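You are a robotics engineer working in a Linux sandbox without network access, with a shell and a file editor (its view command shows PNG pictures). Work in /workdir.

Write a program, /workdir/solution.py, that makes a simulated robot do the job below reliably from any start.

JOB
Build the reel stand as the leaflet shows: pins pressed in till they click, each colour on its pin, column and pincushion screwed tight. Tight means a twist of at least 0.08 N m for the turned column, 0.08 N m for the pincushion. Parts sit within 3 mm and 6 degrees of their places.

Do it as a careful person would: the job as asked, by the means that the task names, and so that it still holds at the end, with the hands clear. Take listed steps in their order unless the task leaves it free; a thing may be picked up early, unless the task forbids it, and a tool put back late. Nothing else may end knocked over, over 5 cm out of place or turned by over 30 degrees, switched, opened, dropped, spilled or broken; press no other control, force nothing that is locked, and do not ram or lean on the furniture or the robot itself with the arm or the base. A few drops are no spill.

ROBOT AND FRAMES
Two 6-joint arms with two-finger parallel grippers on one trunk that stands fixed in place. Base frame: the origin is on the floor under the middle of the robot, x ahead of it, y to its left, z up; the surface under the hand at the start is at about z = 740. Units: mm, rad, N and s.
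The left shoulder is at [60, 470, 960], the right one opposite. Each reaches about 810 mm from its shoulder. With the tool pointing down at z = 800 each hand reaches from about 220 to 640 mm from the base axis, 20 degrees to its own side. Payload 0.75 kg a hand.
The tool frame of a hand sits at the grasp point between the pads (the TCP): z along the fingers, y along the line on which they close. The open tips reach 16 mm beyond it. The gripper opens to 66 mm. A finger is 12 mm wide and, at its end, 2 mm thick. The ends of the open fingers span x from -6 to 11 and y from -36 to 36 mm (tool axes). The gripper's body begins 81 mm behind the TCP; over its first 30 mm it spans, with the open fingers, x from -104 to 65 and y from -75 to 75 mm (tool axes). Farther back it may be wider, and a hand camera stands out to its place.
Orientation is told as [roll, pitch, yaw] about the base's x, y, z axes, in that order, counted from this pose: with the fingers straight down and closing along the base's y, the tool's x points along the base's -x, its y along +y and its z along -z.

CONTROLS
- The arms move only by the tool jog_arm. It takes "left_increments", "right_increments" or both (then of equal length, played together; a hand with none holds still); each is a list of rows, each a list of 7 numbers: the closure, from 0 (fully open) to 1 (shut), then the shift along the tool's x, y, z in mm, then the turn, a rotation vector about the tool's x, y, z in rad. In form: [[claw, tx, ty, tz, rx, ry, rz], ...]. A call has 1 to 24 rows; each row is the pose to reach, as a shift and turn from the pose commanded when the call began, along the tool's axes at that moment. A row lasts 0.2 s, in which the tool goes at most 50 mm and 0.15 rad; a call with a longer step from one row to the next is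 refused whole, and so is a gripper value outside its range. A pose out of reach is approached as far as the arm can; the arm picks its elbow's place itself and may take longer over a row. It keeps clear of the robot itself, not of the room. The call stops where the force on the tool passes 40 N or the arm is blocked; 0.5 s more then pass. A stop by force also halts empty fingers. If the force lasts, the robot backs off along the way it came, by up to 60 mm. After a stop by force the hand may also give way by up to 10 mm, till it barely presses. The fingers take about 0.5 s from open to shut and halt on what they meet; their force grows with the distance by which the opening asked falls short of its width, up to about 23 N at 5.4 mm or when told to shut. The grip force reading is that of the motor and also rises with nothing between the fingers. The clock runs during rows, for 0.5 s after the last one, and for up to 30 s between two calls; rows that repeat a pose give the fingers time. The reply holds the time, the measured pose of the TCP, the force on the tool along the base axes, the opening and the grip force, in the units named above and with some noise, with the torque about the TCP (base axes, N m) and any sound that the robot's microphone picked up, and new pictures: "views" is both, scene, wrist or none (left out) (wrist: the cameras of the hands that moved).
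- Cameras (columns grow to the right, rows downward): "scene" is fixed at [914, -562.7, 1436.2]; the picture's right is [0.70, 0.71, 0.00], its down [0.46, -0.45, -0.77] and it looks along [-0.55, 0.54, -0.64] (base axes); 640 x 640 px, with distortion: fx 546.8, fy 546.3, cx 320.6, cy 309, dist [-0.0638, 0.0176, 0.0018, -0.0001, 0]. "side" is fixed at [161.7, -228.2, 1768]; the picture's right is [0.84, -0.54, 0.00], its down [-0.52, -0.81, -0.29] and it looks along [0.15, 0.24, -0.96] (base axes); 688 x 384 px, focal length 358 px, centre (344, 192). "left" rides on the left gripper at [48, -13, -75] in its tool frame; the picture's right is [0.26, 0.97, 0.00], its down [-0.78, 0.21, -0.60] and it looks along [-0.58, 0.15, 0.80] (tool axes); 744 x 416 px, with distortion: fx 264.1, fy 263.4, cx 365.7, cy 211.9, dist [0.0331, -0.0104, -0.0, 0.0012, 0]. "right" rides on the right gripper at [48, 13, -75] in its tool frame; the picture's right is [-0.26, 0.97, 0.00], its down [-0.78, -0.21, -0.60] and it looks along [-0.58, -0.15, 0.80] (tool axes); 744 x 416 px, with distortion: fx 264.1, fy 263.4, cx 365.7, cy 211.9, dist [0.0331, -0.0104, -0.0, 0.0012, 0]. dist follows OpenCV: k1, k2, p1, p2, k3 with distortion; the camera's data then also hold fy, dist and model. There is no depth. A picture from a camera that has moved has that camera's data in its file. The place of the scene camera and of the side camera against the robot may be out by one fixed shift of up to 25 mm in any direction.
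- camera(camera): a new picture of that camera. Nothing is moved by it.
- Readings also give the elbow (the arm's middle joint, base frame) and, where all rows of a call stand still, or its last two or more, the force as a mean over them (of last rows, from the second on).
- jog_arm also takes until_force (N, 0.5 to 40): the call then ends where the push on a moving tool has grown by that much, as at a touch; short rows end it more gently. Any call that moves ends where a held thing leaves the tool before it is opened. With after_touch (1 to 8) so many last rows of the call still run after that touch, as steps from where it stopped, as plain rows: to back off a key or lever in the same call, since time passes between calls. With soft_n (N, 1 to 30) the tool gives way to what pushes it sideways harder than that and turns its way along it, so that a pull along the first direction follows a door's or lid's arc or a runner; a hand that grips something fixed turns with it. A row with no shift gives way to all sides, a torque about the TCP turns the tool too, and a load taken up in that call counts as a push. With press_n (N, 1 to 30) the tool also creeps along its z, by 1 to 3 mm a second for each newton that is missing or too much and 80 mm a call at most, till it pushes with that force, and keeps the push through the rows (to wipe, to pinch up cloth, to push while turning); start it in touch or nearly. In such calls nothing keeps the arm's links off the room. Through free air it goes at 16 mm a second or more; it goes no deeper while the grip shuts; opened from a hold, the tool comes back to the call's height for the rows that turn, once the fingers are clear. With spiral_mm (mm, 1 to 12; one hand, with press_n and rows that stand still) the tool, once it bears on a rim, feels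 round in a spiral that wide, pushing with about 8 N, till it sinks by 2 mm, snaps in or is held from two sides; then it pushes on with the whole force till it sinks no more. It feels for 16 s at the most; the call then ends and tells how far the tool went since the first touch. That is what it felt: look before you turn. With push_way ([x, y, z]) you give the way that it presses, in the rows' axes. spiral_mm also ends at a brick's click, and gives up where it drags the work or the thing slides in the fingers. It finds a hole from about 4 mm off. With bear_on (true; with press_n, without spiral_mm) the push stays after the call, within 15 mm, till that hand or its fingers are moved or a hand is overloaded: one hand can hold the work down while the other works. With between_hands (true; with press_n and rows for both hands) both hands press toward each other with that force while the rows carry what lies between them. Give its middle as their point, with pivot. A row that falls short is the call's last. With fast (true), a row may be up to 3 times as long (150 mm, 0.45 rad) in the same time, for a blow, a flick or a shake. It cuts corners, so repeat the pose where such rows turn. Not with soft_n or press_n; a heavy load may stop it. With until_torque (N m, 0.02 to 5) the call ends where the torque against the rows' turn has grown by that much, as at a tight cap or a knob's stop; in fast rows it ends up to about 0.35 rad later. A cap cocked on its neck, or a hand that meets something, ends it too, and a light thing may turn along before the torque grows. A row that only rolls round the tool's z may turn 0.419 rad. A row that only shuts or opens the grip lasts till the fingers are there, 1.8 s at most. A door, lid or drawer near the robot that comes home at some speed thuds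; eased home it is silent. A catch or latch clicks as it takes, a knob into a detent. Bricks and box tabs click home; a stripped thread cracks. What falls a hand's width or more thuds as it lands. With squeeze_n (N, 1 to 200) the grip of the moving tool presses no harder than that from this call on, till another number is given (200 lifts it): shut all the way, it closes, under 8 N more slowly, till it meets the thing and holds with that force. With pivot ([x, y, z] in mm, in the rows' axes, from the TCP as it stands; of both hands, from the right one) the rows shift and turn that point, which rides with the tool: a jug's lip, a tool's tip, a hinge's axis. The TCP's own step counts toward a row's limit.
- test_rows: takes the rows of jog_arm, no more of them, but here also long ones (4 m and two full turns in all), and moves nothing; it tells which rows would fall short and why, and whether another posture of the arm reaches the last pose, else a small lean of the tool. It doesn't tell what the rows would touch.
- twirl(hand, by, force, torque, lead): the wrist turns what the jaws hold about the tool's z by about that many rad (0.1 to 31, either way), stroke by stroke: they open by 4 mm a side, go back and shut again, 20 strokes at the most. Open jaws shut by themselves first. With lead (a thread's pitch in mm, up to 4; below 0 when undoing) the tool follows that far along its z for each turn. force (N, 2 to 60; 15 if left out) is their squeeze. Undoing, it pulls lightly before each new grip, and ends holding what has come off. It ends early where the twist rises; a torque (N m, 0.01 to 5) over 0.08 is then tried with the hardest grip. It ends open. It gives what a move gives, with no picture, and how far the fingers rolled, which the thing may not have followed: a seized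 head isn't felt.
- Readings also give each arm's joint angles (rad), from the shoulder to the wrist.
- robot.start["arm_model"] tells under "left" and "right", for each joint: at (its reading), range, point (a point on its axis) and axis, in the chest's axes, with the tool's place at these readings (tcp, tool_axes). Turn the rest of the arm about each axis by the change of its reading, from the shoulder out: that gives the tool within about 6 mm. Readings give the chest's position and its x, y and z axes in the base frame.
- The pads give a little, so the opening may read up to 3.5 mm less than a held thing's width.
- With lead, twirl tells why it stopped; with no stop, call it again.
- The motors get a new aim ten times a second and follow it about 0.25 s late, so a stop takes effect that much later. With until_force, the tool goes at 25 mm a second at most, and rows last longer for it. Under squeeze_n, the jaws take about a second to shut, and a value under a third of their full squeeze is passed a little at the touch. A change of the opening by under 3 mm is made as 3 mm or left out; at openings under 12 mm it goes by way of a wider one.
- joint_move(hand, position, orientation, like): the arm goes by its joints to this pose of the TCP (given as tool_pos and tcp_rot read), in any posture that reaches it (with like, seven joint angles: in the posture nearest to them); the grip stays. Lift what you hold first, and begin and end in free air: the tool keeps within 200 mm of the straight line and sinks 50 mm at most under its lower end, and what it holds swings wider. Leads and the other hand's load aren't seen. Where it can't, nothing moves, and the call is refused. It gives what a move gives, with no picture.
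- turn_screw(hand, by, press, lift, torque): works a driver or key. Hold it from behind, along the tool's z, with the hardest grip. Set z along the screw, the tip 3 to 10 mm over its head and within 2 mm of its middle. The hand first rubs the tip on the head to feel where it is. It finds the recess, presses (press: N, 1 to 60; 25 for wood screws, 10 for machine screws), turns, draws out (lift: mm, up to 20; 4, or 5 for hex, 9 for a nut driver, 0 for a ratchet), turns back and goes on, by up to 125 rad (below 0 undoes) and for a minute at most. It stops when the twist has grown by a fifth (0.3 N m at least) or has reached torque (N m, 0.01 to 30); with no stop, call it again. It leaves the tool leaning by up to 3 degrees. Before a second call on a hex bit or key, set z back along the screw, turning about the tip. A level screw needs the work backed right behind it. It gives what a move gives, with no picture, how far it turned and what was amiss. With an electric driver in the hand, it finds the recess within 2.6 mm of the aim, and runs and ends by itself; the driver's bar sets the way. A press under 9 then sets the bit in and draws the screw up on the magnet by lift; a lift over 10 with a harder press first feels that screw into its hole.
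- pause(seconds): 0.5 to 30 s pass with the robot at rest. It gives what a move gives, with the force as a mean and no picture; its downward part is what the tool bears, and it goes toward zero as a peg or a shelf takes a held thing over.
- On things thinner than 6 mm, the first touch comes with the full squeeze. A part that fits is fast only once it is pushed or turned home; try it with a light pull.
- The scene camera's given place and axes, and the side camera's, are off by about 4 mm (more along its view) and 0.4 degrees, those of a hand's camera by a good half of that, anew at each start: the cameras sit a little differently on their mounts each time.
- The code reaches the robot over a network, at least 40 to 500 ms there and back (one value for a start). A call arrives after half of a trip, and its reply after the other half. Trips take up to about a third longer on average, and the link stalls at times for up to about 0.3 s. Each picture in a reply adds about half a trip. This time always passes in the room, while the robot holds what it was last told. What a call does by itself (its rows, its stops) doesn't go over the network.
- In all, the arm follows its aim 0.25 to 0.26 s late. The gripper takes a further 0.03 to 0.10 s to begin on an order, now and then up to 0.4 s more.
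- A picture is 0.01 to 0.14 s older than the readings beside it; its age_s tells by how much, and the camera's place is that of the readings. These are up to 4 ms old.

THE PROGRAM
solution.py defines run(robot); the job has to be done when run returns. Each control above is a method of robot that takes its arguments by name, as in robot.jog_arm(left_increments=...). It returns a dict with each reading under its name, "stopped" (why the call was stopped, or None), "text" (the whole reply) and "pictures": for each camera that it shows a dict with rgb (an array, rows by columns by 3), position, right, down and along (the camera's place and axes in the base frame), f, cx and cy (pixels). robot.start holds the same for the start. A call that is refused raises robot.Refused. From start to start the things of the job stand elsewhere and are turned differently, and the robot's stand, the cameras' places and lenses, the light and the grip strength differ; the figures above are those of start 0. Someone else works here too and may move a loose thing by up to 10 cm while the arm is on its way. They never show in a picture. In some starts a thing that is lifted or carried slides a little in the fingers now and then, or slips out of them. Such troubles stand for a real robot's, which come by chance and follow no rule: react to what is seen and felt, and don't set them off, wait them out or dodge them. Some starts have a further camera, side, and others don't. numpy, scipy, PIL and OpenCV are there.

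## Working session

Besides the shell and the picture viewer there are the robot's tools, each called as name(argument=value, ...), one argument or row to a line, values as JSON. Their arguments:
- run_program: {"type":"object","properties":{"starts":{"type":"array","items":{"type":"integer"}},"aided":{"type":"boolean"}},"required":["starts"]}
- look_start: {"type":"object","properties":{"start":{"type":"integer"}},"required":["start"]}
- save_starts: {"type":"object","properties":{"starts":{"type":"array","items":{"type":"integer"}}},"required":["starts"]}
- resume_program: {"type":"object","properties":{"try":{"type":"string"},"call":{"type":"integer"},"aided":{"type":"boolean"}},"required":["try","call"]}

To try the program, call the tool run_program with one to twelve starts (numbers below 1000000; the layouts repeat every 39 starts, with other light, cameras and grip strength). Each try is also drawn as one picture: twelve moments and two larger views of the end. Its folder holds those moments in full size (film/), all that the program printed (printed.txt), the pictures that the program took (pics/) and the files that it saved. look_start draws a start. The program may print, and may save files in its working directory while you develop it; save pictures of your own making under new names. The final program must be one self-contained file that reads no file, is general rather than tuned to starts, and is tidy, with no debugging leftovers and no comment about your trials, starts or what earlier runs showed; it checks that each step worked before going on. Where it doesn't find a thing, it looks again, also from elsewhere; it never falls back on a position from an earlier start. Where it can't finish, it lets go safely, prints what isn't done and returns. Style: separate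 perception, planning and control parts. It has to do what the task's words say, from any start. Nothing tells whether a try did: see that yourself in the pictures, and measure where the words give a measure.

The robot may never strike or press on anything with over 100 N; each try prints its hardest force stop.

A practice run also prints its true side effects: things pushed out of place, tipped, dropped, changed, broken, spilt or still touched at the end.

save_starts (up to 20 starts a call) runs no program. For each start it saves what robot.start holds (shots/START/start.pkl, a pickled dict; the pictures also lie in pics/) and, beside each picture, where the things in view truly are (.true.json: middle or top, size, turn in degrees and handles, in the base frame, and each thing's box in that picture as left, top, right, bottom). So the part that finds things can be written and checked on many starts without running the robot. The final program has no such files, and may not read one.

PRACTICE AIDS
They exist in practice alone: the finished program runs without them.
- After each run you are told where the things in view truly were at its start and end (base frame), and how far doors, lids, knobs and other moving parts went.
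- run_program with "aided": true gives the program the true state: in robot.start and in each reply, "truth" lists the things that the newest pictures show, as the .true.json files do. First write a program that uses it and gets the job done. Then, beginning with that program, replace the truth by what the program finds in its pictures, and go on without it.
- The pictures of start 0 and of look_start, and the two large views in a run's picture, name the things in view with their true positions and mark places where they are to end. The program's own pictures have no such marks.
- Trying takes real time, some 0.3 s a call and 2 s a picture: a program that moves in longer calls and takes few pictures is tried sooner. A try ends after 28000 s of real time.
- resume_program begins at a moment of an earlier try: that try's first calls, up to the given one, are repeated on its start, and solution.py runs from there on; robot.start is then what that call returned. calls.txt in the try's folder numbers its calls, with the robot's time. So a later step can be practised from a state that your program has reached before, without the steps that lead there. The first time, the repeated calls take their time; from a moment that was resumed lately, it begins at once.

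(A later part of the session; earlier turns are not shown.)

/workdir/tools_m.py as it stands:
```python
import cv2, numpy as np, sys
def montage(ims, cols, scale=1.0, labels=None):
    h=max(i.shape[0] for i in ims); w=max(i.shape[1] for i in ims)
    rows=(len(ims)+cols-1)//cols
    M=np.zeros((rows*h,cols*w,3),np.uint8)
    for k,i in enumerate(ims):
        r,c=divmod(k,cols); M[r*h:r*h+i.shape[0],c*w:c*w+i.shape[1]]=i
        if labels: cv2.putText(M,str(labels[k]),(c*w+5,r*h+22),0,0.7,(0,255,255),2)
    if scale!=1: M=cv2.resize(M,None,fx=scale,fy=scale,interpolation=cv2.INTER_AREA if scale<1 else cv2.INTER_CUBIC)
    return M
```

View /workdir/v/a2.png

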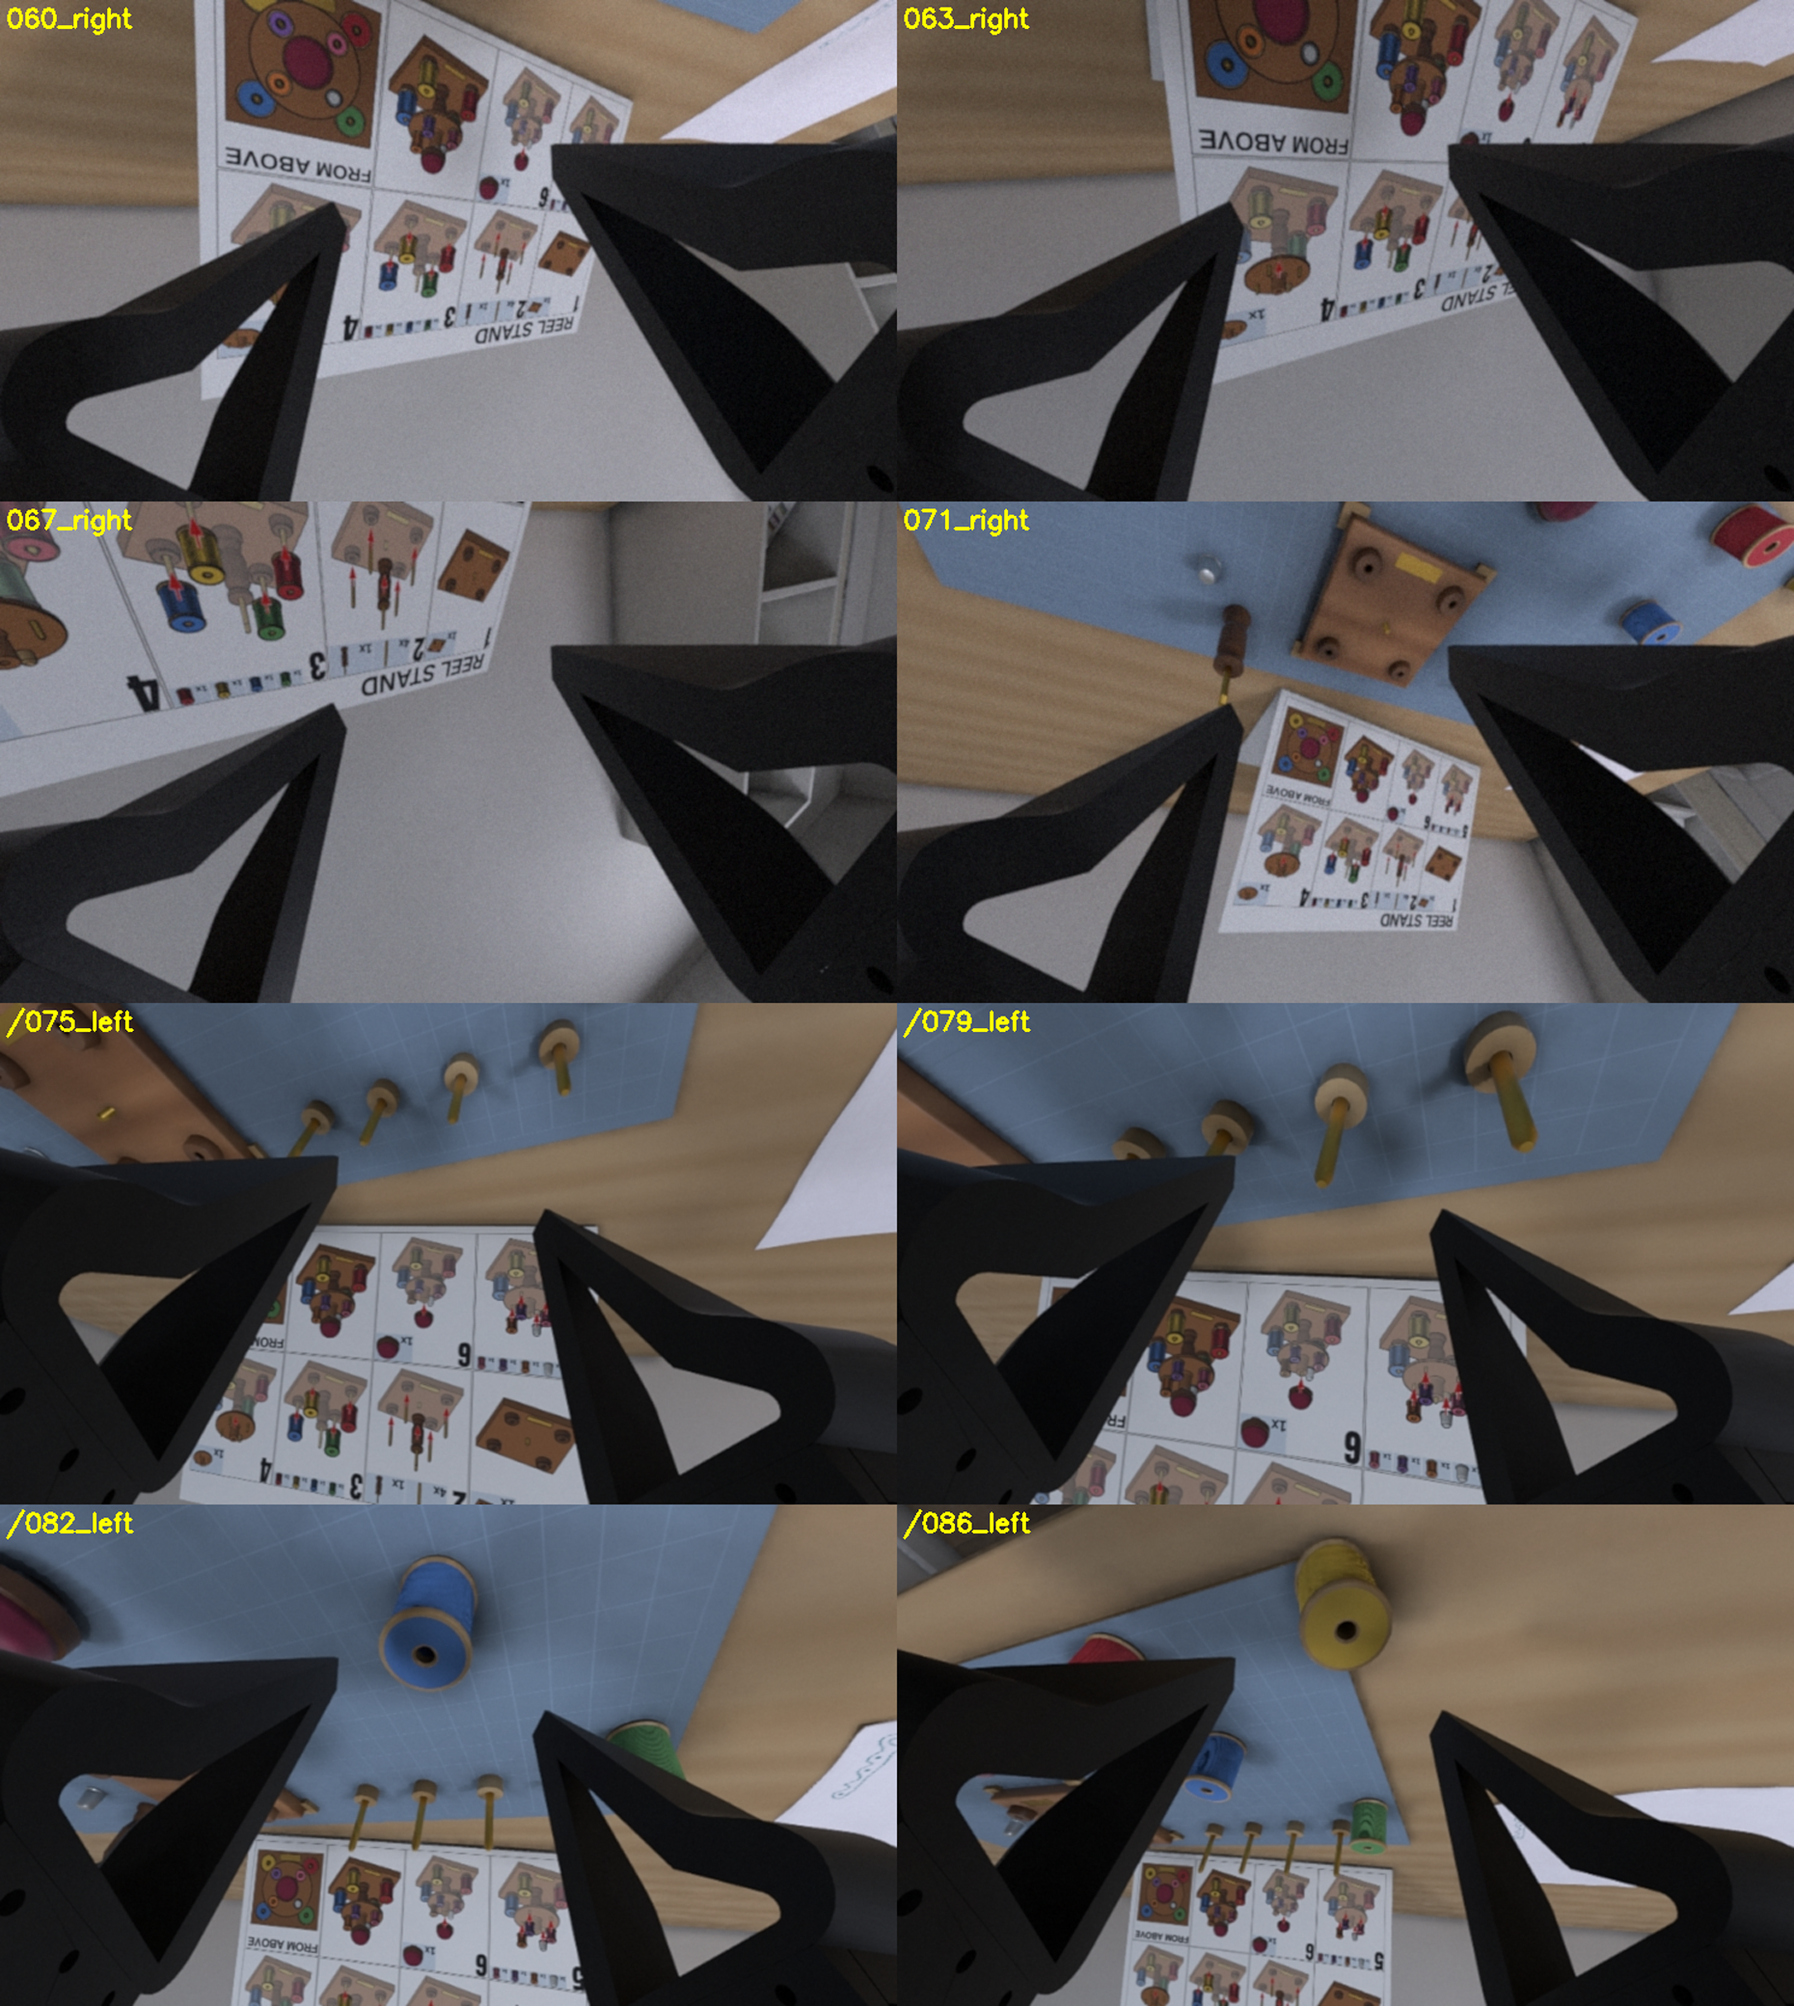

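View /workdir/runs/005_start0/film.png

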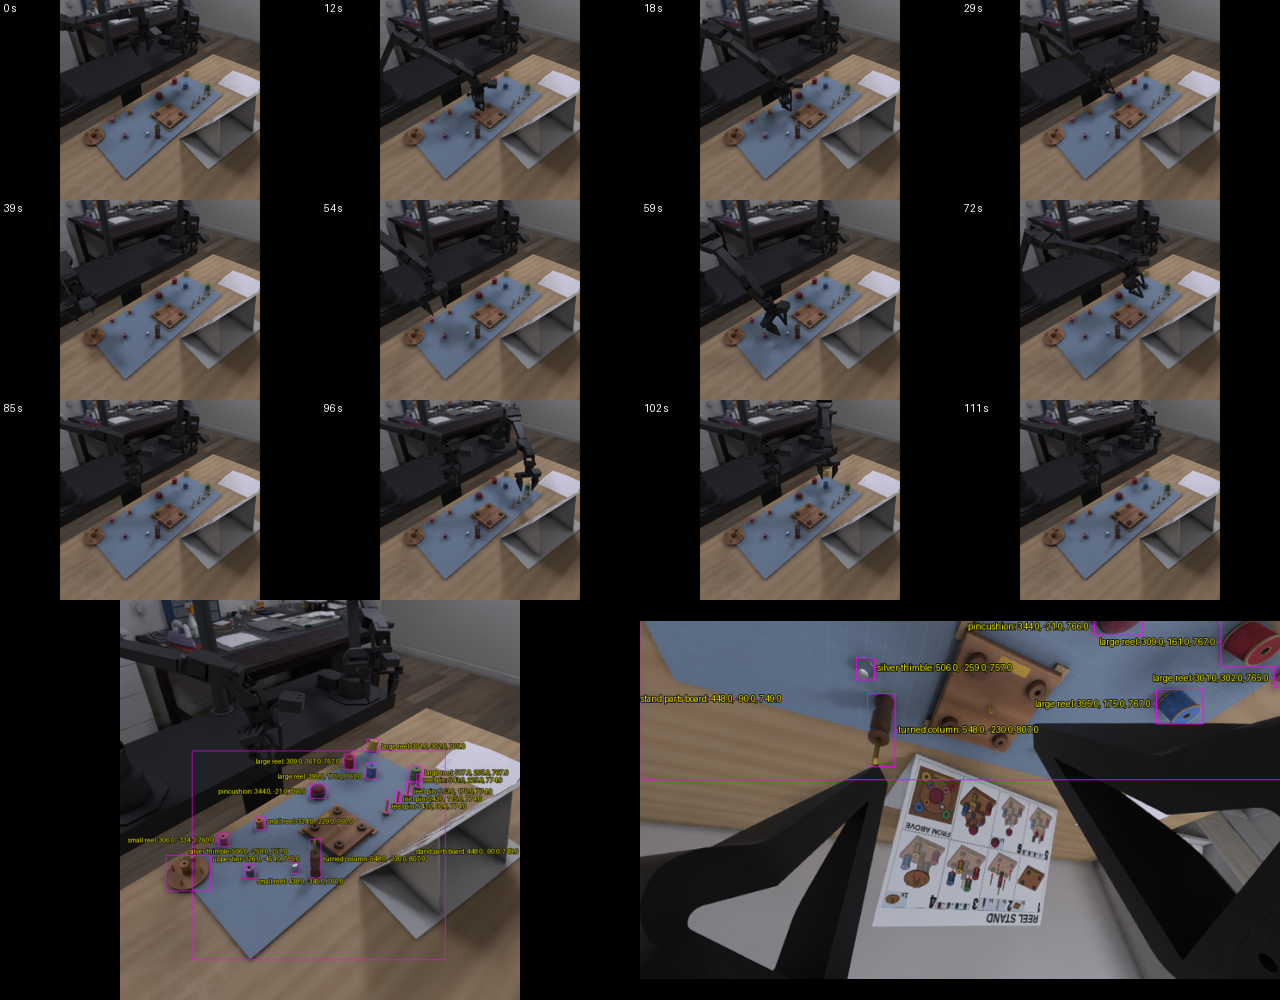

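```bash
cd /workdir; cat > dev/lib1.py <<'E'
import time, pickle, os, sys
import numpy as np
from scipy.spatial.transform import Rotation as Rot
DOWN=np.diag([-1.,1.,-1.])
def Rx(a): c,s=np.cos(a),np.sin(a); return np.array([[1,0,0],[0,c,-s],[0,s,c]])
def Ry(a): c,s=np.cos(a),np.sin(a); return np.array([[c,0,s],[0,1,0],[-s,0,c]])
def Rz(a): c,s=np.cos(a),np.sin(a); return np.array([[c,-s,0],[s,c,0],[0,0,1]])
def rpy2R(r): return Rot.from_euler('xyz',r).as_matrix()@DOWN
def R2rpy(R): return Rot.from_matrix(R@DOWN).as_euler('xyz')
def rv(R): return Rot.from_matrix(R).as_rotvec()
def toolR(az,tilt,roll=0): return Rz(az)@Ry(-tilt)@DOWN@Rz(roll)
CT=np.array([[0,0,1.],[0,1,0],[-1,0,0]])
L1=np.hypot(300,59.55);A1=np.arctan2(59.55,300);L2=300.;L3=199.7
SG={'left':-1,'right':1}
def SH(h): return np.array([60,-470.*SG[h],960])
def fk(h,q):
    s=SG[h];R1=Rz(s*q[0]);R2=R1@Ry(q[1]);e=SH(h)+R2@[59.55,0,300];R3=R2@Ry(q[2]-np.pi/2);w=e+R3@[L2,0,0]
    R=R3@Rx(s*q[3])@Ry(q[4])@Rx(s*q[5])@CT
    return w+L3*R[:,2],R
def ik(h,p,R):
    s=SG[h];w=p-L3*R[:,2]-SH(h);d=np.linalg.norm(w)
    c=(d*d-L1*L1-L2*L2)/(2*L1*L2)
    if abs(c)>1: return None
    th=np.arccos(c);psi=np.arctan2(w[1],w[0])
    a=np.arctan2(np.hypot(w[0],w[1]),w[2])-np.arctan2(L2*np.sin(th),L1+L2*np.cos(th))
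    q2=a-A1;q3=th+A1
    M=(Rz(psi)@Ry(q2+q3-np.pi/2)).T@R@CT.T
    q5=np.arccos(np.clip(M[0,0],-1,1));q4=np.arctan2(M[1,0],-M[2,0]);q6=np.arctan2(M[0,1],M[0,2])
    return np.array([s*psi,q2,q3,s*q4,q5,s*q6])
def okq(q): return q is not None and q[2]>0.4 and q[1]<1.18 and 0.4<q[4]<2.1 and abs(q[3])<1.7 and abs(q[5])<2.9
class Bot:
    def __init__(s,robot):
        s.r=robot; s.last=robot.start; s.claw={'left':0.,'right':0.}; s.log=[]; s.cmd={}
    def pose(s,h): return np.array(s.last[h+'_tool_pos']),rpy2R(s.last[h+'_tcp_rot'])
    def call(s,name,**k):
        t=time.time()
        r=getattr(s.r,name)(**k)
        if 'left_tool_pos' in r: s.last=r
        s.log.append(dict(name=name,args=k,r={a:b for a,b in r.items() if a!='pictures'},pics=r.get('pictures',{}),dt=time.time()-t,cmd=dict(s.cmd)))
        return r
    def sync(s,h,p,R):
        s.cmd[h]=(np.array(p,float),R)
        return s.call('joint_move',hand=h,position=[float(x) for x in p],orientation=[float(x) for x in R2rpy(R)])
    def path(s,h,poses,**k):
        p0,R0=s.cmd[h]
        rows=[[float(x) for x in [s.claw[h],*(R0.T@(p-p0)),*rv(R0.T@R)]] for p,R in poses]
        s.cmd[h]=poses[-1]
        r=s.call('jog_arm',**{h+'_increments':rows},**k)
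        if r['stopped'] or 'short' in r['text']: print('!!',r['stopped'],[l for l in r['text'].split('\n') if 'short' in l])
        return r
    def goq(s,h,q,hold=1,step=35,**k):
        q0=ik(h,*s.cmd[h]); 
        for n in range(1,24):
            P=[fk(h,q0+(q-q0)*i/n) for i in range(n+1)]
            if all(np.linalg.norm(a[0]-b[0])<step and np.linalg.norm(rv(a[1].T@b[1]))<0.13 for a,b in zip(P,P[1:])): break
        return s.path(h,P[1:]+[P[-1]]*hold,**k)
    def go(s,h,p,R,**k): return s.goq(h,ik(h,np.array(p,float),R),**k)
    def pic(s,h): return s.call('camera',camera=h)
    def save(s): pickle.dump(s.log,open('log.pkl','wb'))
E
python3 - <<'E'
import sys; sys.path.insert(0,'/workdir/dev')
from lib1 import *
L=pickle.load(open('/workdir/runs/005_start0/log.pkl','rb'))
E=[]
for l in L:
    r=l[2]
    if 'left_tool_pos' not in r: continue
    for h in SG:
        q=np.array(r[h+'_joint angles'])[[0,1,3,4,5,6]]
        p,R=fk(h,q)
        E.append(np.r_[R.T@(p-r[h+'_tool_pos']),rv(R.T@rpy2R(r[h+'_tcp_rot']))*1000,(ik(h,p,R)-q)])
E=np.array(E);print(E.mean(0).round(2),E.std(0).round(2))
E
cat dev/lib1.py > solution.py; cat >> solution.py <<'E'
def run(robot):
    b=Bot(robot); rng=np.random.default_rng(1)
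    T=robot.start['truth']
    col=[t for t in T if t['name']=='turned column'][0]['centre']
    C=np.array([col[0]-55,col[1]+140,0.])
    try:
        b.sync('left',[330,330,1000],toolR(-0.4,0))
        h='right'
        b.sync(h,[C[0]-60,C[1]-40,960],toolR(0.6,0.2))
        for k in range(14):
            while 1:
                p=C+[rng.uniform(-60,40),rng.uniform(-40,70),rng.uniform(815,900)]
                az=np.arctan2(p[1]+470,p[0]-60)+rng.uniform(-.8,.8)
                R=toolR(az,rng.uniform(0,.7))
                q=ik(h,p,R)
                if okq(q) and (p[2]>850 or az<0.9): break
            b.goq(h,q,views='wrist')
        p=C+[-10,30,830];R=toolR(0.7,0.5)
        q=ik(h,p,R); b.goq(h,q,views='wrist')
        sg=np.ones(6)
        for k in range(36):
            sg*=np.where(rng.random(6)<0.3,-1,1)
            q=q+sg*rng.uniform(0,1,6)*np.array([.006,.006,.008,.02,.02,.03])
            b.goq(h,q,hold=k%3,**({'views':'wrist'} if k<12 else {}))
    finally:
        b.save()
E
```

```text
[ 0.09 -0.06 -0.1  -0.07 -0.42  0.09  0.    0.   -0.   -0.    0.    0.  ] [0.26 0.24 0.29 0.81 0.97 1.05 0.   0.   0.   0.   0.   0.  ]
```

run_program(
  starts=[1,4,8,13],
  aided=true,
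)

```text
start 1: the program ran to its end; ended at 79 s after 53 calls; force stops 0; side effects: none; picture: runs/006_start1/film.png
truly, at the start (base frame, mm): large reel middle [290.0, 238.0, 767.0], turned -46.0 degrees; large reel middle [298.0, 2.0, 767.0], turned -95.0 degrees; large reel middle [438.0, 276.0, 767.0], turned -176.0 degrees; large reel middle [496.0, 197.0, 767.0], turned -5.0 degrees; small reel middle [407.0, -364.0, 760.0], turned -78.0 degrees; small reel middle [312.0, -403.0, 760.0], turned -43.0 degrees; small reel middle [330.0, -148.0, 760.0], turned -101.0 degrees; upper tier middle [399.0, -468.0, 765.0], turned -175.0 degrees; silver thimble middle [314.0, 70.0, 757.0], turned -124.0 degrees; reel pin middle [543.0, 225.0, 774.0], turned -90.0 degrees; reel pin middle [543.0, 170.0, 774.0], turned -90.0 degrees; reel pin middle [543.0, 115.0, 774.0], turned -90.0 degrees; reel pin middle [543.0, 60.0, 774.0], turned -90.0 degrees; turned column middle [548.0, -230.0, 807.0], turned -90.0 degrees; pincushion middle [384.0, 9.0, 766.0], turned 178.0 degrees; stand parts board middle [448.0, -90.0, 749.0], turned -90.0 degrees
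truly, at the end (base frame, mm): large reel middle [290.0, 238.0, 767.0], turned -46.0 degrees; large reel middle [298.0, 2.0, 767.0], turned -95.0 degrees; large reel middle [438.0, 276.0, 767.0], turned -176.0 degrees; large reel middle [496.0, 197.0, 767.0], turned -5.0 degrees; small reel middle [407.0, -364.0, 760.0], turned -78.0 degrees; small reel middle [312.0, -403.0, 760.0], turned -43.0 degrees; small reel middle [330.0, -148.0, 760.0], turned -101.0 degrees; upper tier middle [399.0, -468.0, 765.0], turned -175.0 degrees; silver thimble middle [314.0, 70.0, 757.0], turned -124.0 degrees; reel pin middle [543.0, 225.0, 774.0], turned -90.0 degrees; reel pin middle [543.0, 170.0, 774.0], turned -90.0 degrees; reel pin middle [543.0, 115.0, 774.0], turned -90.0 degrees; reel pin middle [543.0, 60.0, 774.0], turned -90.0 degrees; turned column middle [548.0, -230.0, 807.0], turned -90.0 degrees; pincushion middle [384.0, 9.0, 766.0], turned 178.0 degrees; stand foot middle [493.0, -90.0, 760.0], turned -90.0 degrees

start 4: the program ran to its end; ended at 78 s after 53 calls; force stops 0; side effects: none; picture: runs/006_start4/film.png
truly, at the start (base frame, mm): large reel middle [404.0, 144.0, 767.0], turned -42.0 degrees; large reel middle [323.0, 125.0, 764.0], turned 46.0 degrees; large reel middle [349.0, -140.0, 767.0], turned 164.0 degrees; large reel middle [380.0, 205.0, 767.0], turned -59.0 degrees; small reel middle [483.0, -307.0, 760.0], turned 1.0 degrees; small reel middle [348.0, -317.0, 760.0], turned 159.0 degrees; small reel middle [458.0, -250.0, 760.0], turned 167.0 degrees; upper tier middle [371.0, -432.0, 765.0], turned 88.0 degrees; silver thimble middle [513.0, -241.0, 757.0], turned 142.0 degrees; reel pin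 middle [593.0, 225.0, 774.0], turned -90.0 degrees; reel pin middle [593.0, 170.0, 774.0], turned -90.0 degrees; reel pin middle [593.0, 115.0, 774.0], turned -90.0 degrees; reel pin middle [593.0, 60.0, 774.0], turned -90.0 degrees; turned column middle [598.0, -230.0, 807.0], turned -90.0 degrees; pincushion middle [409.0, -54.0, 766.0], turned -146.0 degrees; stand parts board middle [498.0, -90.0, 749.0], turned -90.0 degrees
truly, at the end (base frame, mm): large reel middle [404.0, 144.0, 767.0], turned -42.0 degrees; large reel middle [323.0, 125.0, 764.0], turned 46.0 degrees; large reel middle [349.0, -140.0, 767.0], turned 164.0 degrees; large reel middle [380.0, 205.0, 767.0], turned -59.0 degrees; small reel middle [483.0, -307.0, 760.0], turned 1.0 degrees; small reel middle [348.0, -317.0, 760.0], turned 159.0 degrees; small reel middle [458.0, -250.0, 760.0], turned 167.0 degrees; upper tier middle [371.0, -432.0, 765.0], turned 88.0 degrees; silver thimble middle [513.0, -241.0, 757.0], turned 142.0 degrees; reel pin middle [593.0, 225.0, 774.0], turned -90.0 degrees; reel pin middle [593.0, 170.0, 774.0], turned -90.0 degrees; reel pin middle [593.0, 115.0, 774.0], turned -90.0 degrees; reel pin middle [593.0, 60.0, 774.0], turned -90.0 degrees; turned column middle [598.0, -230.0, 807.0], turned -90.0 degrees; pincushion middle [409.0, -54.0, 766.0], turned -146.0 degrees; stand foot middle [543.0, -90.0, 760.0], turned -90.0 degrees

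start 8: the program ran to its end; ended at 70 s after 53 calls; force stops 0; side effects: none; picture: runs/006_start8/film.png
truly, at the start (base frame, mm): large reel middle [387.0, 357.0, 767.0], turned -14.0 degrees; large reel middle [294.0, 277.0, 767.0], turned 149.0 degrees; large reel middle [291.0, 4.0, 767.0], turned -113.0 degrees; large reel middle [494.0, 350.0, 767.0], turned 146.0 degrees; small reel middle [297.0, -263.0, 760.0], turned 143.0 degrees; small reel middle [333.0, -210.0, 760.0], turned 119.0 degrees; small reel middle [268.0, -192.0, 751.0], turned -74.0 degrees; upper tier middle [582.0, -314.0, 765.0], turned 117.0 degrees; silver thimble middle [499.0, -171.0, 757.0], turned 20.0 degrees; reel pin middle [543.0, 325.0, 774.0], turned -90.0 degrees; reel pin middle [543.0, 270.0, 774.0], turned -90.0 degrees; reel pin middle [543.0, 215.0, 774.0], turned -90.0 degrees; reel pin middle [543.0, 160.0, 774.0], turned -90.0 degrees; turned column middle [548.0, -130.0, 807.0], turned -90.0 degrees; pincushion middle [372.0, 161.0, 766.0], turned -84.0 degrees; stand parts board middle [448.0, 10.0, 749.0], turned -90.0 degrees
truly, at the end (base frame, mm): large reel middle [387.0, 357.0, 767.0], turned -14.0 degrees; large reel middle [294.0, 277.0, 767.0], turned 149.0 degrees; large reel middle [291.0, 4.0, 767.0], turned -113.0 degrees; large reel middle [494.0, 350.0, 767.0], turned 146.0 degrees; small reel middle [297.0, -263.0, 760.0], turned 143.0 degrees; small reel middle [333.0, -210.0, 760.0], turned 119.0 degrees; small reel middle [268.0, -192.0, 751.0], turned -74.0 degrees; upper tier middle [582.0, -314.0, 765.0], turned 117.0 degrees; silver thimble middle [499.0, -171.0, 757.0], turned 20.0 degrees; reel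 pin middle [543.0, 325.0, 774.0], turned -90.0 degrees; reel pin middle [543.0, 270.0, 774.0], turned -90.0 degrees; reel pin middle [543.0, 215.0, 774.0], turned -90.0 degrees; reel pin middle [543.0, 160.0, 774.0], turned -90.0 degrees; turned column middle [548.0, -130.0, 807.0], turned -90.0 degrees; pincushion middle [372.0, 161.0, 766.0], turned -84.0 degrees; stand foot middle [493.0, 10.0, 760.0], turned -90.0 degrees

start 13: the program ran to its end; ended at 88 s after 53 calls; force stops 0; side effects: none; picture: runs/006_start13/film.png
truly, at the start (base frame, mm): large reel middle [325.0, -33.0, 767.0], turned 15.0 degrees; large reel middle [311.0, 75.0, 767.0], turned -110.0 degrees; large reel middle [335.0, -99.0, 767.0], turned 28.0 degrees; large reel middle [280.0, 186.0, 765.0], turned -145.0 degrees; small reel middle [585.0, -416.0, 760.0], turned -130.0 degrees; small reel middle [424.0, -512.0, 760.0], turned 155.0 degrees; small reel middle [418.0, -288.0, 760.0], turned -38.0 degrees; upper tier middle [455.0, -402.0, 765.0], turned -55.0 degrees; silver thimble middle [491.0, -251.0, 757.0], turned 55.0 degrees; reel pin middle [543.0, 175.0, 774.0], turned -90.0 degrees; reel pin middle [543.0, 120.0, 774.0], turned -90.0 degrees; reel pin middle [543.0, 65.0, 774.0], turned -90.0 degrees; reel pin middle [543.0, 10.0, 774.0], turned -90.0 degrees; turned column middle [548.0, -280.0, 807.0], turned -90.0 degrees; pincushion middle [462.0, -14.0, 766.0], turned 124.0 degrees; stand parts board middle [448.0, -140.0, 749.0], turned -90.0 degrees
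truly, at the end (base frame, mm): large reel middle [325.0, -33.0, 767.0], turned 15.0 degrees; large reel middle [311.0, 75.0, 767.0], turned -110.0 degrees; large reel middle [335.0, -99.0, 767.0], turned 28.0 degrees; large reel middle [280.0, 186.0, 765.0], turned -145.0 degrees; small reel middle [585.0, -416.0, 760.0], turned -130.0 degrees; small reel middle [424.0, -512.0, 760.0], turned 155.0 degrees; small reel middle [418.0, -288.0, 760.0], turned -38.0 degrees; upper tier middle [455.0, -402.0, 765.0], turned -55.0 degrees; silver thimble middle [491.0, -251.0, 757.0], turned 55.0 degrees; reel pin middle [543.0, 175.0, 774.0], turned -90.0 degrees; reel pin middle [543.0, 120.0, 774.0], turned -90.0 degrees; reel pin middle [543.0, 65.0, 774.0], turned -90.0 degrees; reel pin middle [543.0, 10.0, 774.0], turned -90.0 degrees; turned column middle [548.0, -280.0, 807.0], turned -90.0 degrees; pincushion middle [462.0, -14.0, 766.0], turned 124.0 degrees; stand foot middle [493.0, -140.0, 760.0], turned -90.0 degrees
```

```bash
cd /workdir; cat > dev/fric.py <<'E'
import sys; sys.path.insert(0,'/workdir/dev')
from lib1 import *
import os
np.set_printoptions(precision=1,suppress=True,linewidth=200)
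for s in sys.argv[1:]:
    L=pickle.load(open(f'/workdir/runs/006_start{s}/log.pkl','rb'))
    print(s,sum(l['dt'] for l in L), time.ctime(os.path.getmtime(f'/workdir/runs/006_start{s}/solution.py')),time.ctime(os.path.getmtime(f'/workdir/runs/006_start{s}/log.pkl')))
    if s!=sys.argv[1]: continue
    h='right';pq=None
    for l in L[1:]:
        r=l['r'];qc=ik(h,*l['cmd'][h]);q=ik(h,np.array(r[h+'_tool_pos']),rpy2R(r[h+'_tcp_rot']))
        if pq is not None:
            print(len(l['args']['right_increments']),'dcmd',np.clip((qc-pc)*1000,-99,99),'dq',np.clip((q-pq)*1000,-99,99),'e',(qc-q)*1000,'F',r[h+'_contact_force'],round(l['dt'],1))
        pq=q;pc=qc
E
python3 dev/fric.py 1 4 8 13 | sed 's/  */ /g'
```

```text
1 104.39016795158386 Fri Dec 25 06:05:43 2026 Fri Dec 25 06:07:28 2026
6 dcmd [ 52.5 99. -99. 33.9 99. -99. ] dq [ 47.5 99. -99. 28.6 99. -99. ] e [ 2.7 -37.4 34.4 2.2 -25.3 -2.5] F [-5.6, -5.5, -0.3] 2.8
7 dcmd [-67.9 -99. 99. -99. -99. 99. ] dq [-59.6 -99. 99. -99. -99. 99. ] e [ -5.6 -36.9 -3. 0.5 -1. 3.1] F [4.4, 4.3, -0.8] 3.0
13 dcmd [-99. -4.3 99. 99. -99. -99. ] dq [-99. -5.6 99. 99. -99. -99. ] e [ -2.1 -35.6 2.8 7.9 -6.3 -7.4] F [4.7, 3.0, -1.1] 4.9
15 dcmd [ 99. 18.7 35. -99. -99. 99. ] dq [ 99. -5.3 43. -99. -99. 99. ] e [ 3.8 -11.6 -5.2 -9.5 3.5 9. ] F [1.5, 0.9, 1.9] 4.4
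10 dcmd [-99. -99. 55.7 99. 99. -99. ] dq [-99. -99. 49.3 99. 99. -99. ] e [ -2.9 -36.8 1.3 6.1 -1.8 -9.3] F [4.7, 3.4, -1.6] 3.9
8 dcmd [ 20. 99. -99. -99. 99. 99.] dq [ 11.3 99. -99. -99. 99. 99. ] e [ 5.7 -9.9 -18.3 -3.9 3.7 9.7] F [-2.6, -2.7, 0.5] 3.3
7 dcmd [ 99. -99. 99. -99. -99. 99.] dq [ 99. -99. 99. -99. -99. 99.] e [ 2.3 -47.4 14.9 -13.4 -13.6 12.7] F [5.5, 4.9, -2.0] 3.3
3 dcmd [ 7.3 -97.1 99. -99. 76.4 99. ] dq [ 4.9 -99. 99. -99. 60.2 99. ] e [ 4.7 -36.1 -3.4 -2.3 2.6 0.1] F [3.8, 3.8, -1.5] 2.2
13 dcmd [-89.2 78.7 -99. 99. 99. -99. ] dq [-80.8 50.8 -99. 99. 99. -99. ] e [ -3.7 -8.2 -17.3 0.2 -1.4 -7.8] F [-3.2, -1.9, 0.3] 4.2
5 dcmd [-99. -99. 99. 99. -99. -99.] dq [-99. -99. 99. 99. -99. -94.9] e [ -5.3 -29.1 -5.1 6.3 0.6 -12.5] F [3.3, 3.4, -1.3] 3.4
3 dcmd [-13.8 51.1 -44.3 99. 44.3 -99. ] dq [-13.5 25.6 -29.1 99. 41. -99. ] e [ -5.5 -3.6 -20.3 0.8 3.9 1.6] F [-2.4, -0.3, 0.6] 2.4
8 dcmd [ 99. 29.6 -99. -99. 99. 99. ] dq [ 99. 33.5 -99. -99. 99. 99. ] e [ 3.7 -7.5 -18.9 -3.3 2. 6. ] F [-3.1, -3.7, 0.8] 3.2
7 dcmd [-99. -6.5 78.9 99. -90.2 -99. ] dq [-95.4 2.2 63.5 99. -87.6 -99. ] e [ -5. -16.2 -3.5 8.8 -0.6 -9.4] F [1.2, 1.7, 0.8] 3.5
11 dcmd [ 90.4 56.3 -67.1 -99. -9.1 99. ] dq [ 80.2 46.9 -51.1 -99. -11.8 99. ] e [ 5.2 -6.9 -19.6 -5.8 2.1 6.6] F [-3.1, -4.0, 1.1] 3.4
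5 dcmd [-15.7 99. -63.6 99. -99. -99. ] dq [ -5.4 99. -63.3 99. -99. -99. ] e [ -5. -4.7 -19.9 7.5 -7.2 -12.7] F [-2.9, -3.7, 0.8] 2.9
1 dcmd [-1.1 2.4 -0. 5.2 8.4 3.2] dq [ -1.3 6.2 -4.2 14.5 4.9 -11.6] e [ -4.8 -8.5 -15.8 -1.7 -3.7 2.1] F [-3.5, -3.7, 0.6] 1.8
2 dcmd [-3.8 4.9 -2.7 10.9 3.9 29.9] dq [-4.5 2.8 -0.9 10.1 3.9 27.1] e [ -4.1 -6.4 -17.6 -1. -3.6 4.9] F [-3.4, -2.7, 1.0] 2.0
3 dcmd [ 0.8 -2.3 3.4 -13.3 9.1 17.6] dq [ 0.5 1.6 -4.1 -16.2 15.1 24.2] e [ -3.9 -10.3 -10. 2. -9.6 -1.7] F [-2.2, -2.6, 0.6] 2.3
1 dcmd [ 1.2 -1.7 2.5 -6.3 11.5 -29.2] dq [ -0.7 -1.1 2.1 -5.8 2.9 -21. ] e [ -1.9 -10.9 -9.7 1.5 -0.9 -9.8] F [-0.5, -0.6, 0.4] 2.0
2 dcmd [ 3. -0.5 3.9 -4.3 2.7 -15.2] dq [ -0.2 0.5 -0.8 0.5 2.2 -26. ] e [ 1.2 -11.8 -5. -3.3 -0.5 1. ] F [1.0, 0.8, 0.8] 2.1
3 dcmd [ 2.4 1.8 6.8 -2.5 -14.7 -5.6] dq [ 0.3 -0.4 7.6 1. -12.4 -2. ] e [ 3.4 -9.7 -5.8 -6.8 -2.8 -2.6] F [1.1, 0.9, 1.1] 2.0
1 dcmd [ 4.2 -3.1 2.5 -7.9 -18.8 -6. ] dq [ 3.8 1.2 0.1 -15.5 -11.5 -4. ] e [ 3.8 -14. -3.4 0.8 -10.2 -4.7] F [-1.4, -1.6, 1.0] 1.8
2 dcmd [ 3. -0.1 3.9 -19.4 -5.7 -22.4] dq [ 2.2 -0.4 5.6 -21.8 -12.1 -17.5] e [ 4.6 -13.6 -5. 3.2 -3.8 -9.7] F [0.3, 0.5, 1.0] 1.9
3 dcmd [ 1.6 5.1 4.8 16.1 -12.6 -10.9] dq [ 0.9 0.3 7.6 11.5 -17.9 -14.4] e [ 5.2 -8.9 -7.7 7.8 1.5 -6.2] F [0.7, 1.4, 1.1] 2.3
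1 dcmd [ 1.3 -3.4 3.1 15.8 -12.1 25.8] dq [ -0.4 -0.1 2.9 24.7 -10.2 11.6] e [ 6.9 -12.1 -7.5 -1. -0.4 8.1] F [2.0, 1.8, 1.4] 1.5
2 dcmd [ 5.8 -3.2 -6.2 10.6 12.2 -1. ] dq [9.5 0. 0.6 2.7 8.4 8.7] e [ 3.2 -15.4 -14.3 6.8 3.5 -1.6] F [-0.6, -0.9, 0.9] 1.8
3 dcmd [-3.1 -0.9 -5.7 -5.5 2.7 1.4] dq [-0.1 0.5 -5.8 4.5 14.1 0.2] e [ 0.2 -16.8 -14.3 -3.2 -8. -0.5] F [-2.9, -2.1, 0.2] 2.3
1 dcmd [ 4.8 4. -6.8 -18.8 0.5 3.5] dq [ 0.4 -0.1 -2. -24.9 -7.6 6.6] e [ 4.6 -12.6 -19.1 3. 0. -3.6] F [-3.2, -3.5, 0.4] 0.9
2 dcmd [ 0.6 -4.4 -5.2 12.1 -0.7 -12.9] dq [ 0.1 -0.6 -11.3 15.9 8. -11.4] e [ 5.1 -16.4 -12.9 -0.7 -8.6 -5. ] F [-2.6, -1.8, 1.3] 1.7
3 dcmd [ 2.5 2.8 -7.1 -6.3 0.4 24.8] dq [ 2.5 1. -2.2 -6.2 -8.3 11.2] e [ 5.1 -14.6 -17.8 -0.9 0.1 8.6] F [-0.9, -2.8, 0.2] 1.1
1 dcmd [ -2.3 -2. -7. -8.4 1.6 -27.8] dq [ -0.1 0.1 -13.2 -2.8 3.7 -21.9] e [ 2.9 -16.8 -11.6 -6.5 -1.9 2.7] F [-0.9, 0.2, 0.3] 0.7
2 dcmd [ -3.7 0.2 6.5 -15.7 -18.3 -20.1] dq [ -0.5 0.2 0.6 -23.3 -20.3 -14.4] e [ -0.3 -16.8 -5.8 1.1 0. -3. ] F [0.0, 1.0, 0.9] 1.0
3 dcmd [-5.7 -2.1 -6. 1.3 -3.3 -8.3] dq [-0.7 0.3 -0.4 1.5 -0.4 -8.1] e [ -5.2 -19.1 -11.5 0.8 -2.9 -3.2] F [-0.9, -0.4, -0.3] 1.2
1 dcmd [ -2.7 -5. -0.4 7.7 -11.2 -18.6] dq [ -0.7 -0.2 0.5 1.7 -5. -10.5] e [ -7.3 -24. -12.4 6.9 -9.1 -11.3] F [-2.1, -1.4, 0.4] 1.8
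2 dcmd [ 0.3 -1.3 -1.1 19.7 -0.1 11. ] dq [-1.1 -0.5 -0.3 19.6 -8.1 0.6] e [ -5.9 -24.8 -13.3 6.9 -1.1 -0.9] F [-0.6, -1.5, -0.7] 1.1
3 dcmd [ -3.5 -4.8 2.1 -5.7 16.5 -22.4] dq [ -2.4 -0.5 0.3 -1.5 17.3 -17.4] e [ -6.9 -29.1 -11.5 2.7 -2. -5.8] F [0.0, 0.9, -2.0] 1.1
1 dcmd [ 1.5 -3. 4.2 9.6 10.8 6.4] dq [-0.8 0.7 -3. 19.7 11.3 -5.1] e [ -4.7 -32.8 -4.3 -7.4 -2.4 5.6] F [0.8, 2.6, -1.4] 0.9
2 dcmd [ 2.9 2.3 5. 10. 0.7 -25. ] dq [ -1.2 -0.4 7.1 2.7 -6.4 -14.6] e [ -0.6 -30.2 -6.5 -0.1 4.7 -4.8] F [2.6, 3.1, -1.3] 1.0
3 dcmd [-2.7 2.6 5.1 7.6 13.5 6.1] dq [ 0.5 -0.8 2.3 8.8 19.8 1.8] e [ -3.7 -26.7 -3.7 -1.2 -1.6 -0.5] F [2.5, 3.5, -1.6] 1.8
1 dcmd [ -5. 2.1 7.6 -16.2 19.6 5.9] dq [ -4.6 0.2 8.4 -15.3 18.5 3.5] e [ -4.2 -24.7 -4.5 -2.2 -0.5 1.9] F [2.2, 2.4, -0.8] 0.7
2 dcmd [-3.8 2.3 7.9 8.1 -6. 24.4] dq [-1.7 0.2 6.8 2.1 -2.9 24.8] e [ -6.3 -22.6 -3.4 3.8 -3.5 1.5] F [2.1, 2.1, -0.1] 1.0
3 dcmd [ -1.7 -4.3 -1.7 6.4 -10.8 12. ] dq [ -2.4 -1.2 3. 3.1 -12.4 17.1] e [ -5.6 -25.7 -8.1 7.1 -2. -3.6] F [2.2, 1.6, -0.9] 1.1
1 dcmd [ -1.3 -6. 5.8 17.4 1. -20.4] dq [ -2.1 0.1 -0.2 15.7 1.4 -13.5] e [ -4.8 -31.7 -2.1 8.8 -2.4 -10.6] F [3.5, 3.8, -1.1] 0.8
2 dcmd [-2.3 -3.2 1.3 5.5 8.4 14.2] dq [-4.8 -1. 6.6 16.7 7.9 -6. ] e [ -2.3 -33.9 -7.5 -2.4 -1.9 9.6] F [1.8, 2.1, -2.4] 1.5
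3 dcmd [ -2.4 -0.8 4.4 11.5 -2.6 -21.5] dq [-0.8 -0.5 3.5 9.6 -6.4 -8.9] e [ -3.8 -34.3 -6.5 -0.5 1.9 -3. ] F [3.3, 4.2, -1.3] 1.0
1 dcmd [-5.5 -0.9 6.1 6.3 7.2 16.6] dq [-3.7 0.5 0.1 -0.9 9.4 18.3] e [ -5.6 -35.7 -0.5 6.6 -0.3 -4.7] F [3.3, 3.6, -0.9] 0.9
2 dcmd [ -5.8 1.6 -5.7 19.3 15.3 -21.3] dq [ -6.4 -0.3 -0.5 17.5 12.2 -15.9] e [ -5. -33.9 -5.7 8.4 2.7 -10.1] F [3.2, 3.5, -1.0] 1.1
3 dcmd [ -5.4 5.4 0.8 7.5 9.1 -26.8] dq [ -7.1 0.1 2.1 13.9 6.8 -34.4] e [ -3.4 -28.5 -7.1 2. 5.1 -2.4] F [0.6, 2.4, -1.9] 1.2
1 dcmd [-1. -1.9 -4.3 -7.3 17.7 6.2] dq [-1.1 -0.7 -0. -0.2 16.8 -0.6] e [ -3.3 -29.6 -11.3 -5. 5.9 4.5] F [1.8, 2.2, -1.6] 1.7
2 dcmd [ -4.1 -2.5 -0.2 -3.4 -15. 2.5] dq [ -3.1 0.3 -0.8 -10.7 -5.3 6. ] e [ -4.3 -32.5 -10.7 2.3 -3.7 1. ] F [1.9, 1.3, -2.7] 1.0
3 dcmd [ -2. 4.3 -2.6 -13.9 10.8 26.6] dq [ -3.3 -0.9 0.8 -11.4 3.3 24.9] e [ -3. -27.3 -14.1 -0.1 3.7 2.7] F [1.2, 0.2, -1.1] 1.1
4 100.74362373352051 Fri Dec 25 06:05:40 2026 Fri Dec 25 06:07:22 2026
8 99.41505575180054 Fri Dec 25 06:05:42 2026 Fri Dec 25 06:07:22 2026
13 109.94021725654602 Fri Dec 25 06:05:39 2026 Fri Dec 25 06:07:30 2026
```

```bash
cd /workdir
python3 - <<'E'
import cv2,numpy as np
from tools_m import *
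def crop(f,x0,y0,w,h,s,g=1.0):
    i=cv2.imread(f)[y0:y0+h,x0:x0+w]; i=np.clip(i*g,0,255).astype(np.uint8)
    return cv2.resize(i,None,fx=s,fy=s,interpolation=cv2.INTER_CUBIC)
P='runs/005_start0/pics/'
a=[crop(P+'015_right.png',250,70,250,220,2.5,1.8),crop(P+'048_right.png',300,70,250,330,2,1.8),crop(P+'041_right.png',230,0,250,200,2.5,1.8),
crop(P+'018_right.png',100,20,330,200,1.9,1.8),crop(P+'079_left.png',300,0,250,180,2.5,1.5),crop(P+'082_left.png',230,20,250,200,2.5,1.5)]
cv2.imwrite('v/a.png',montage(a,3))
E
```

```text
(no output)
```

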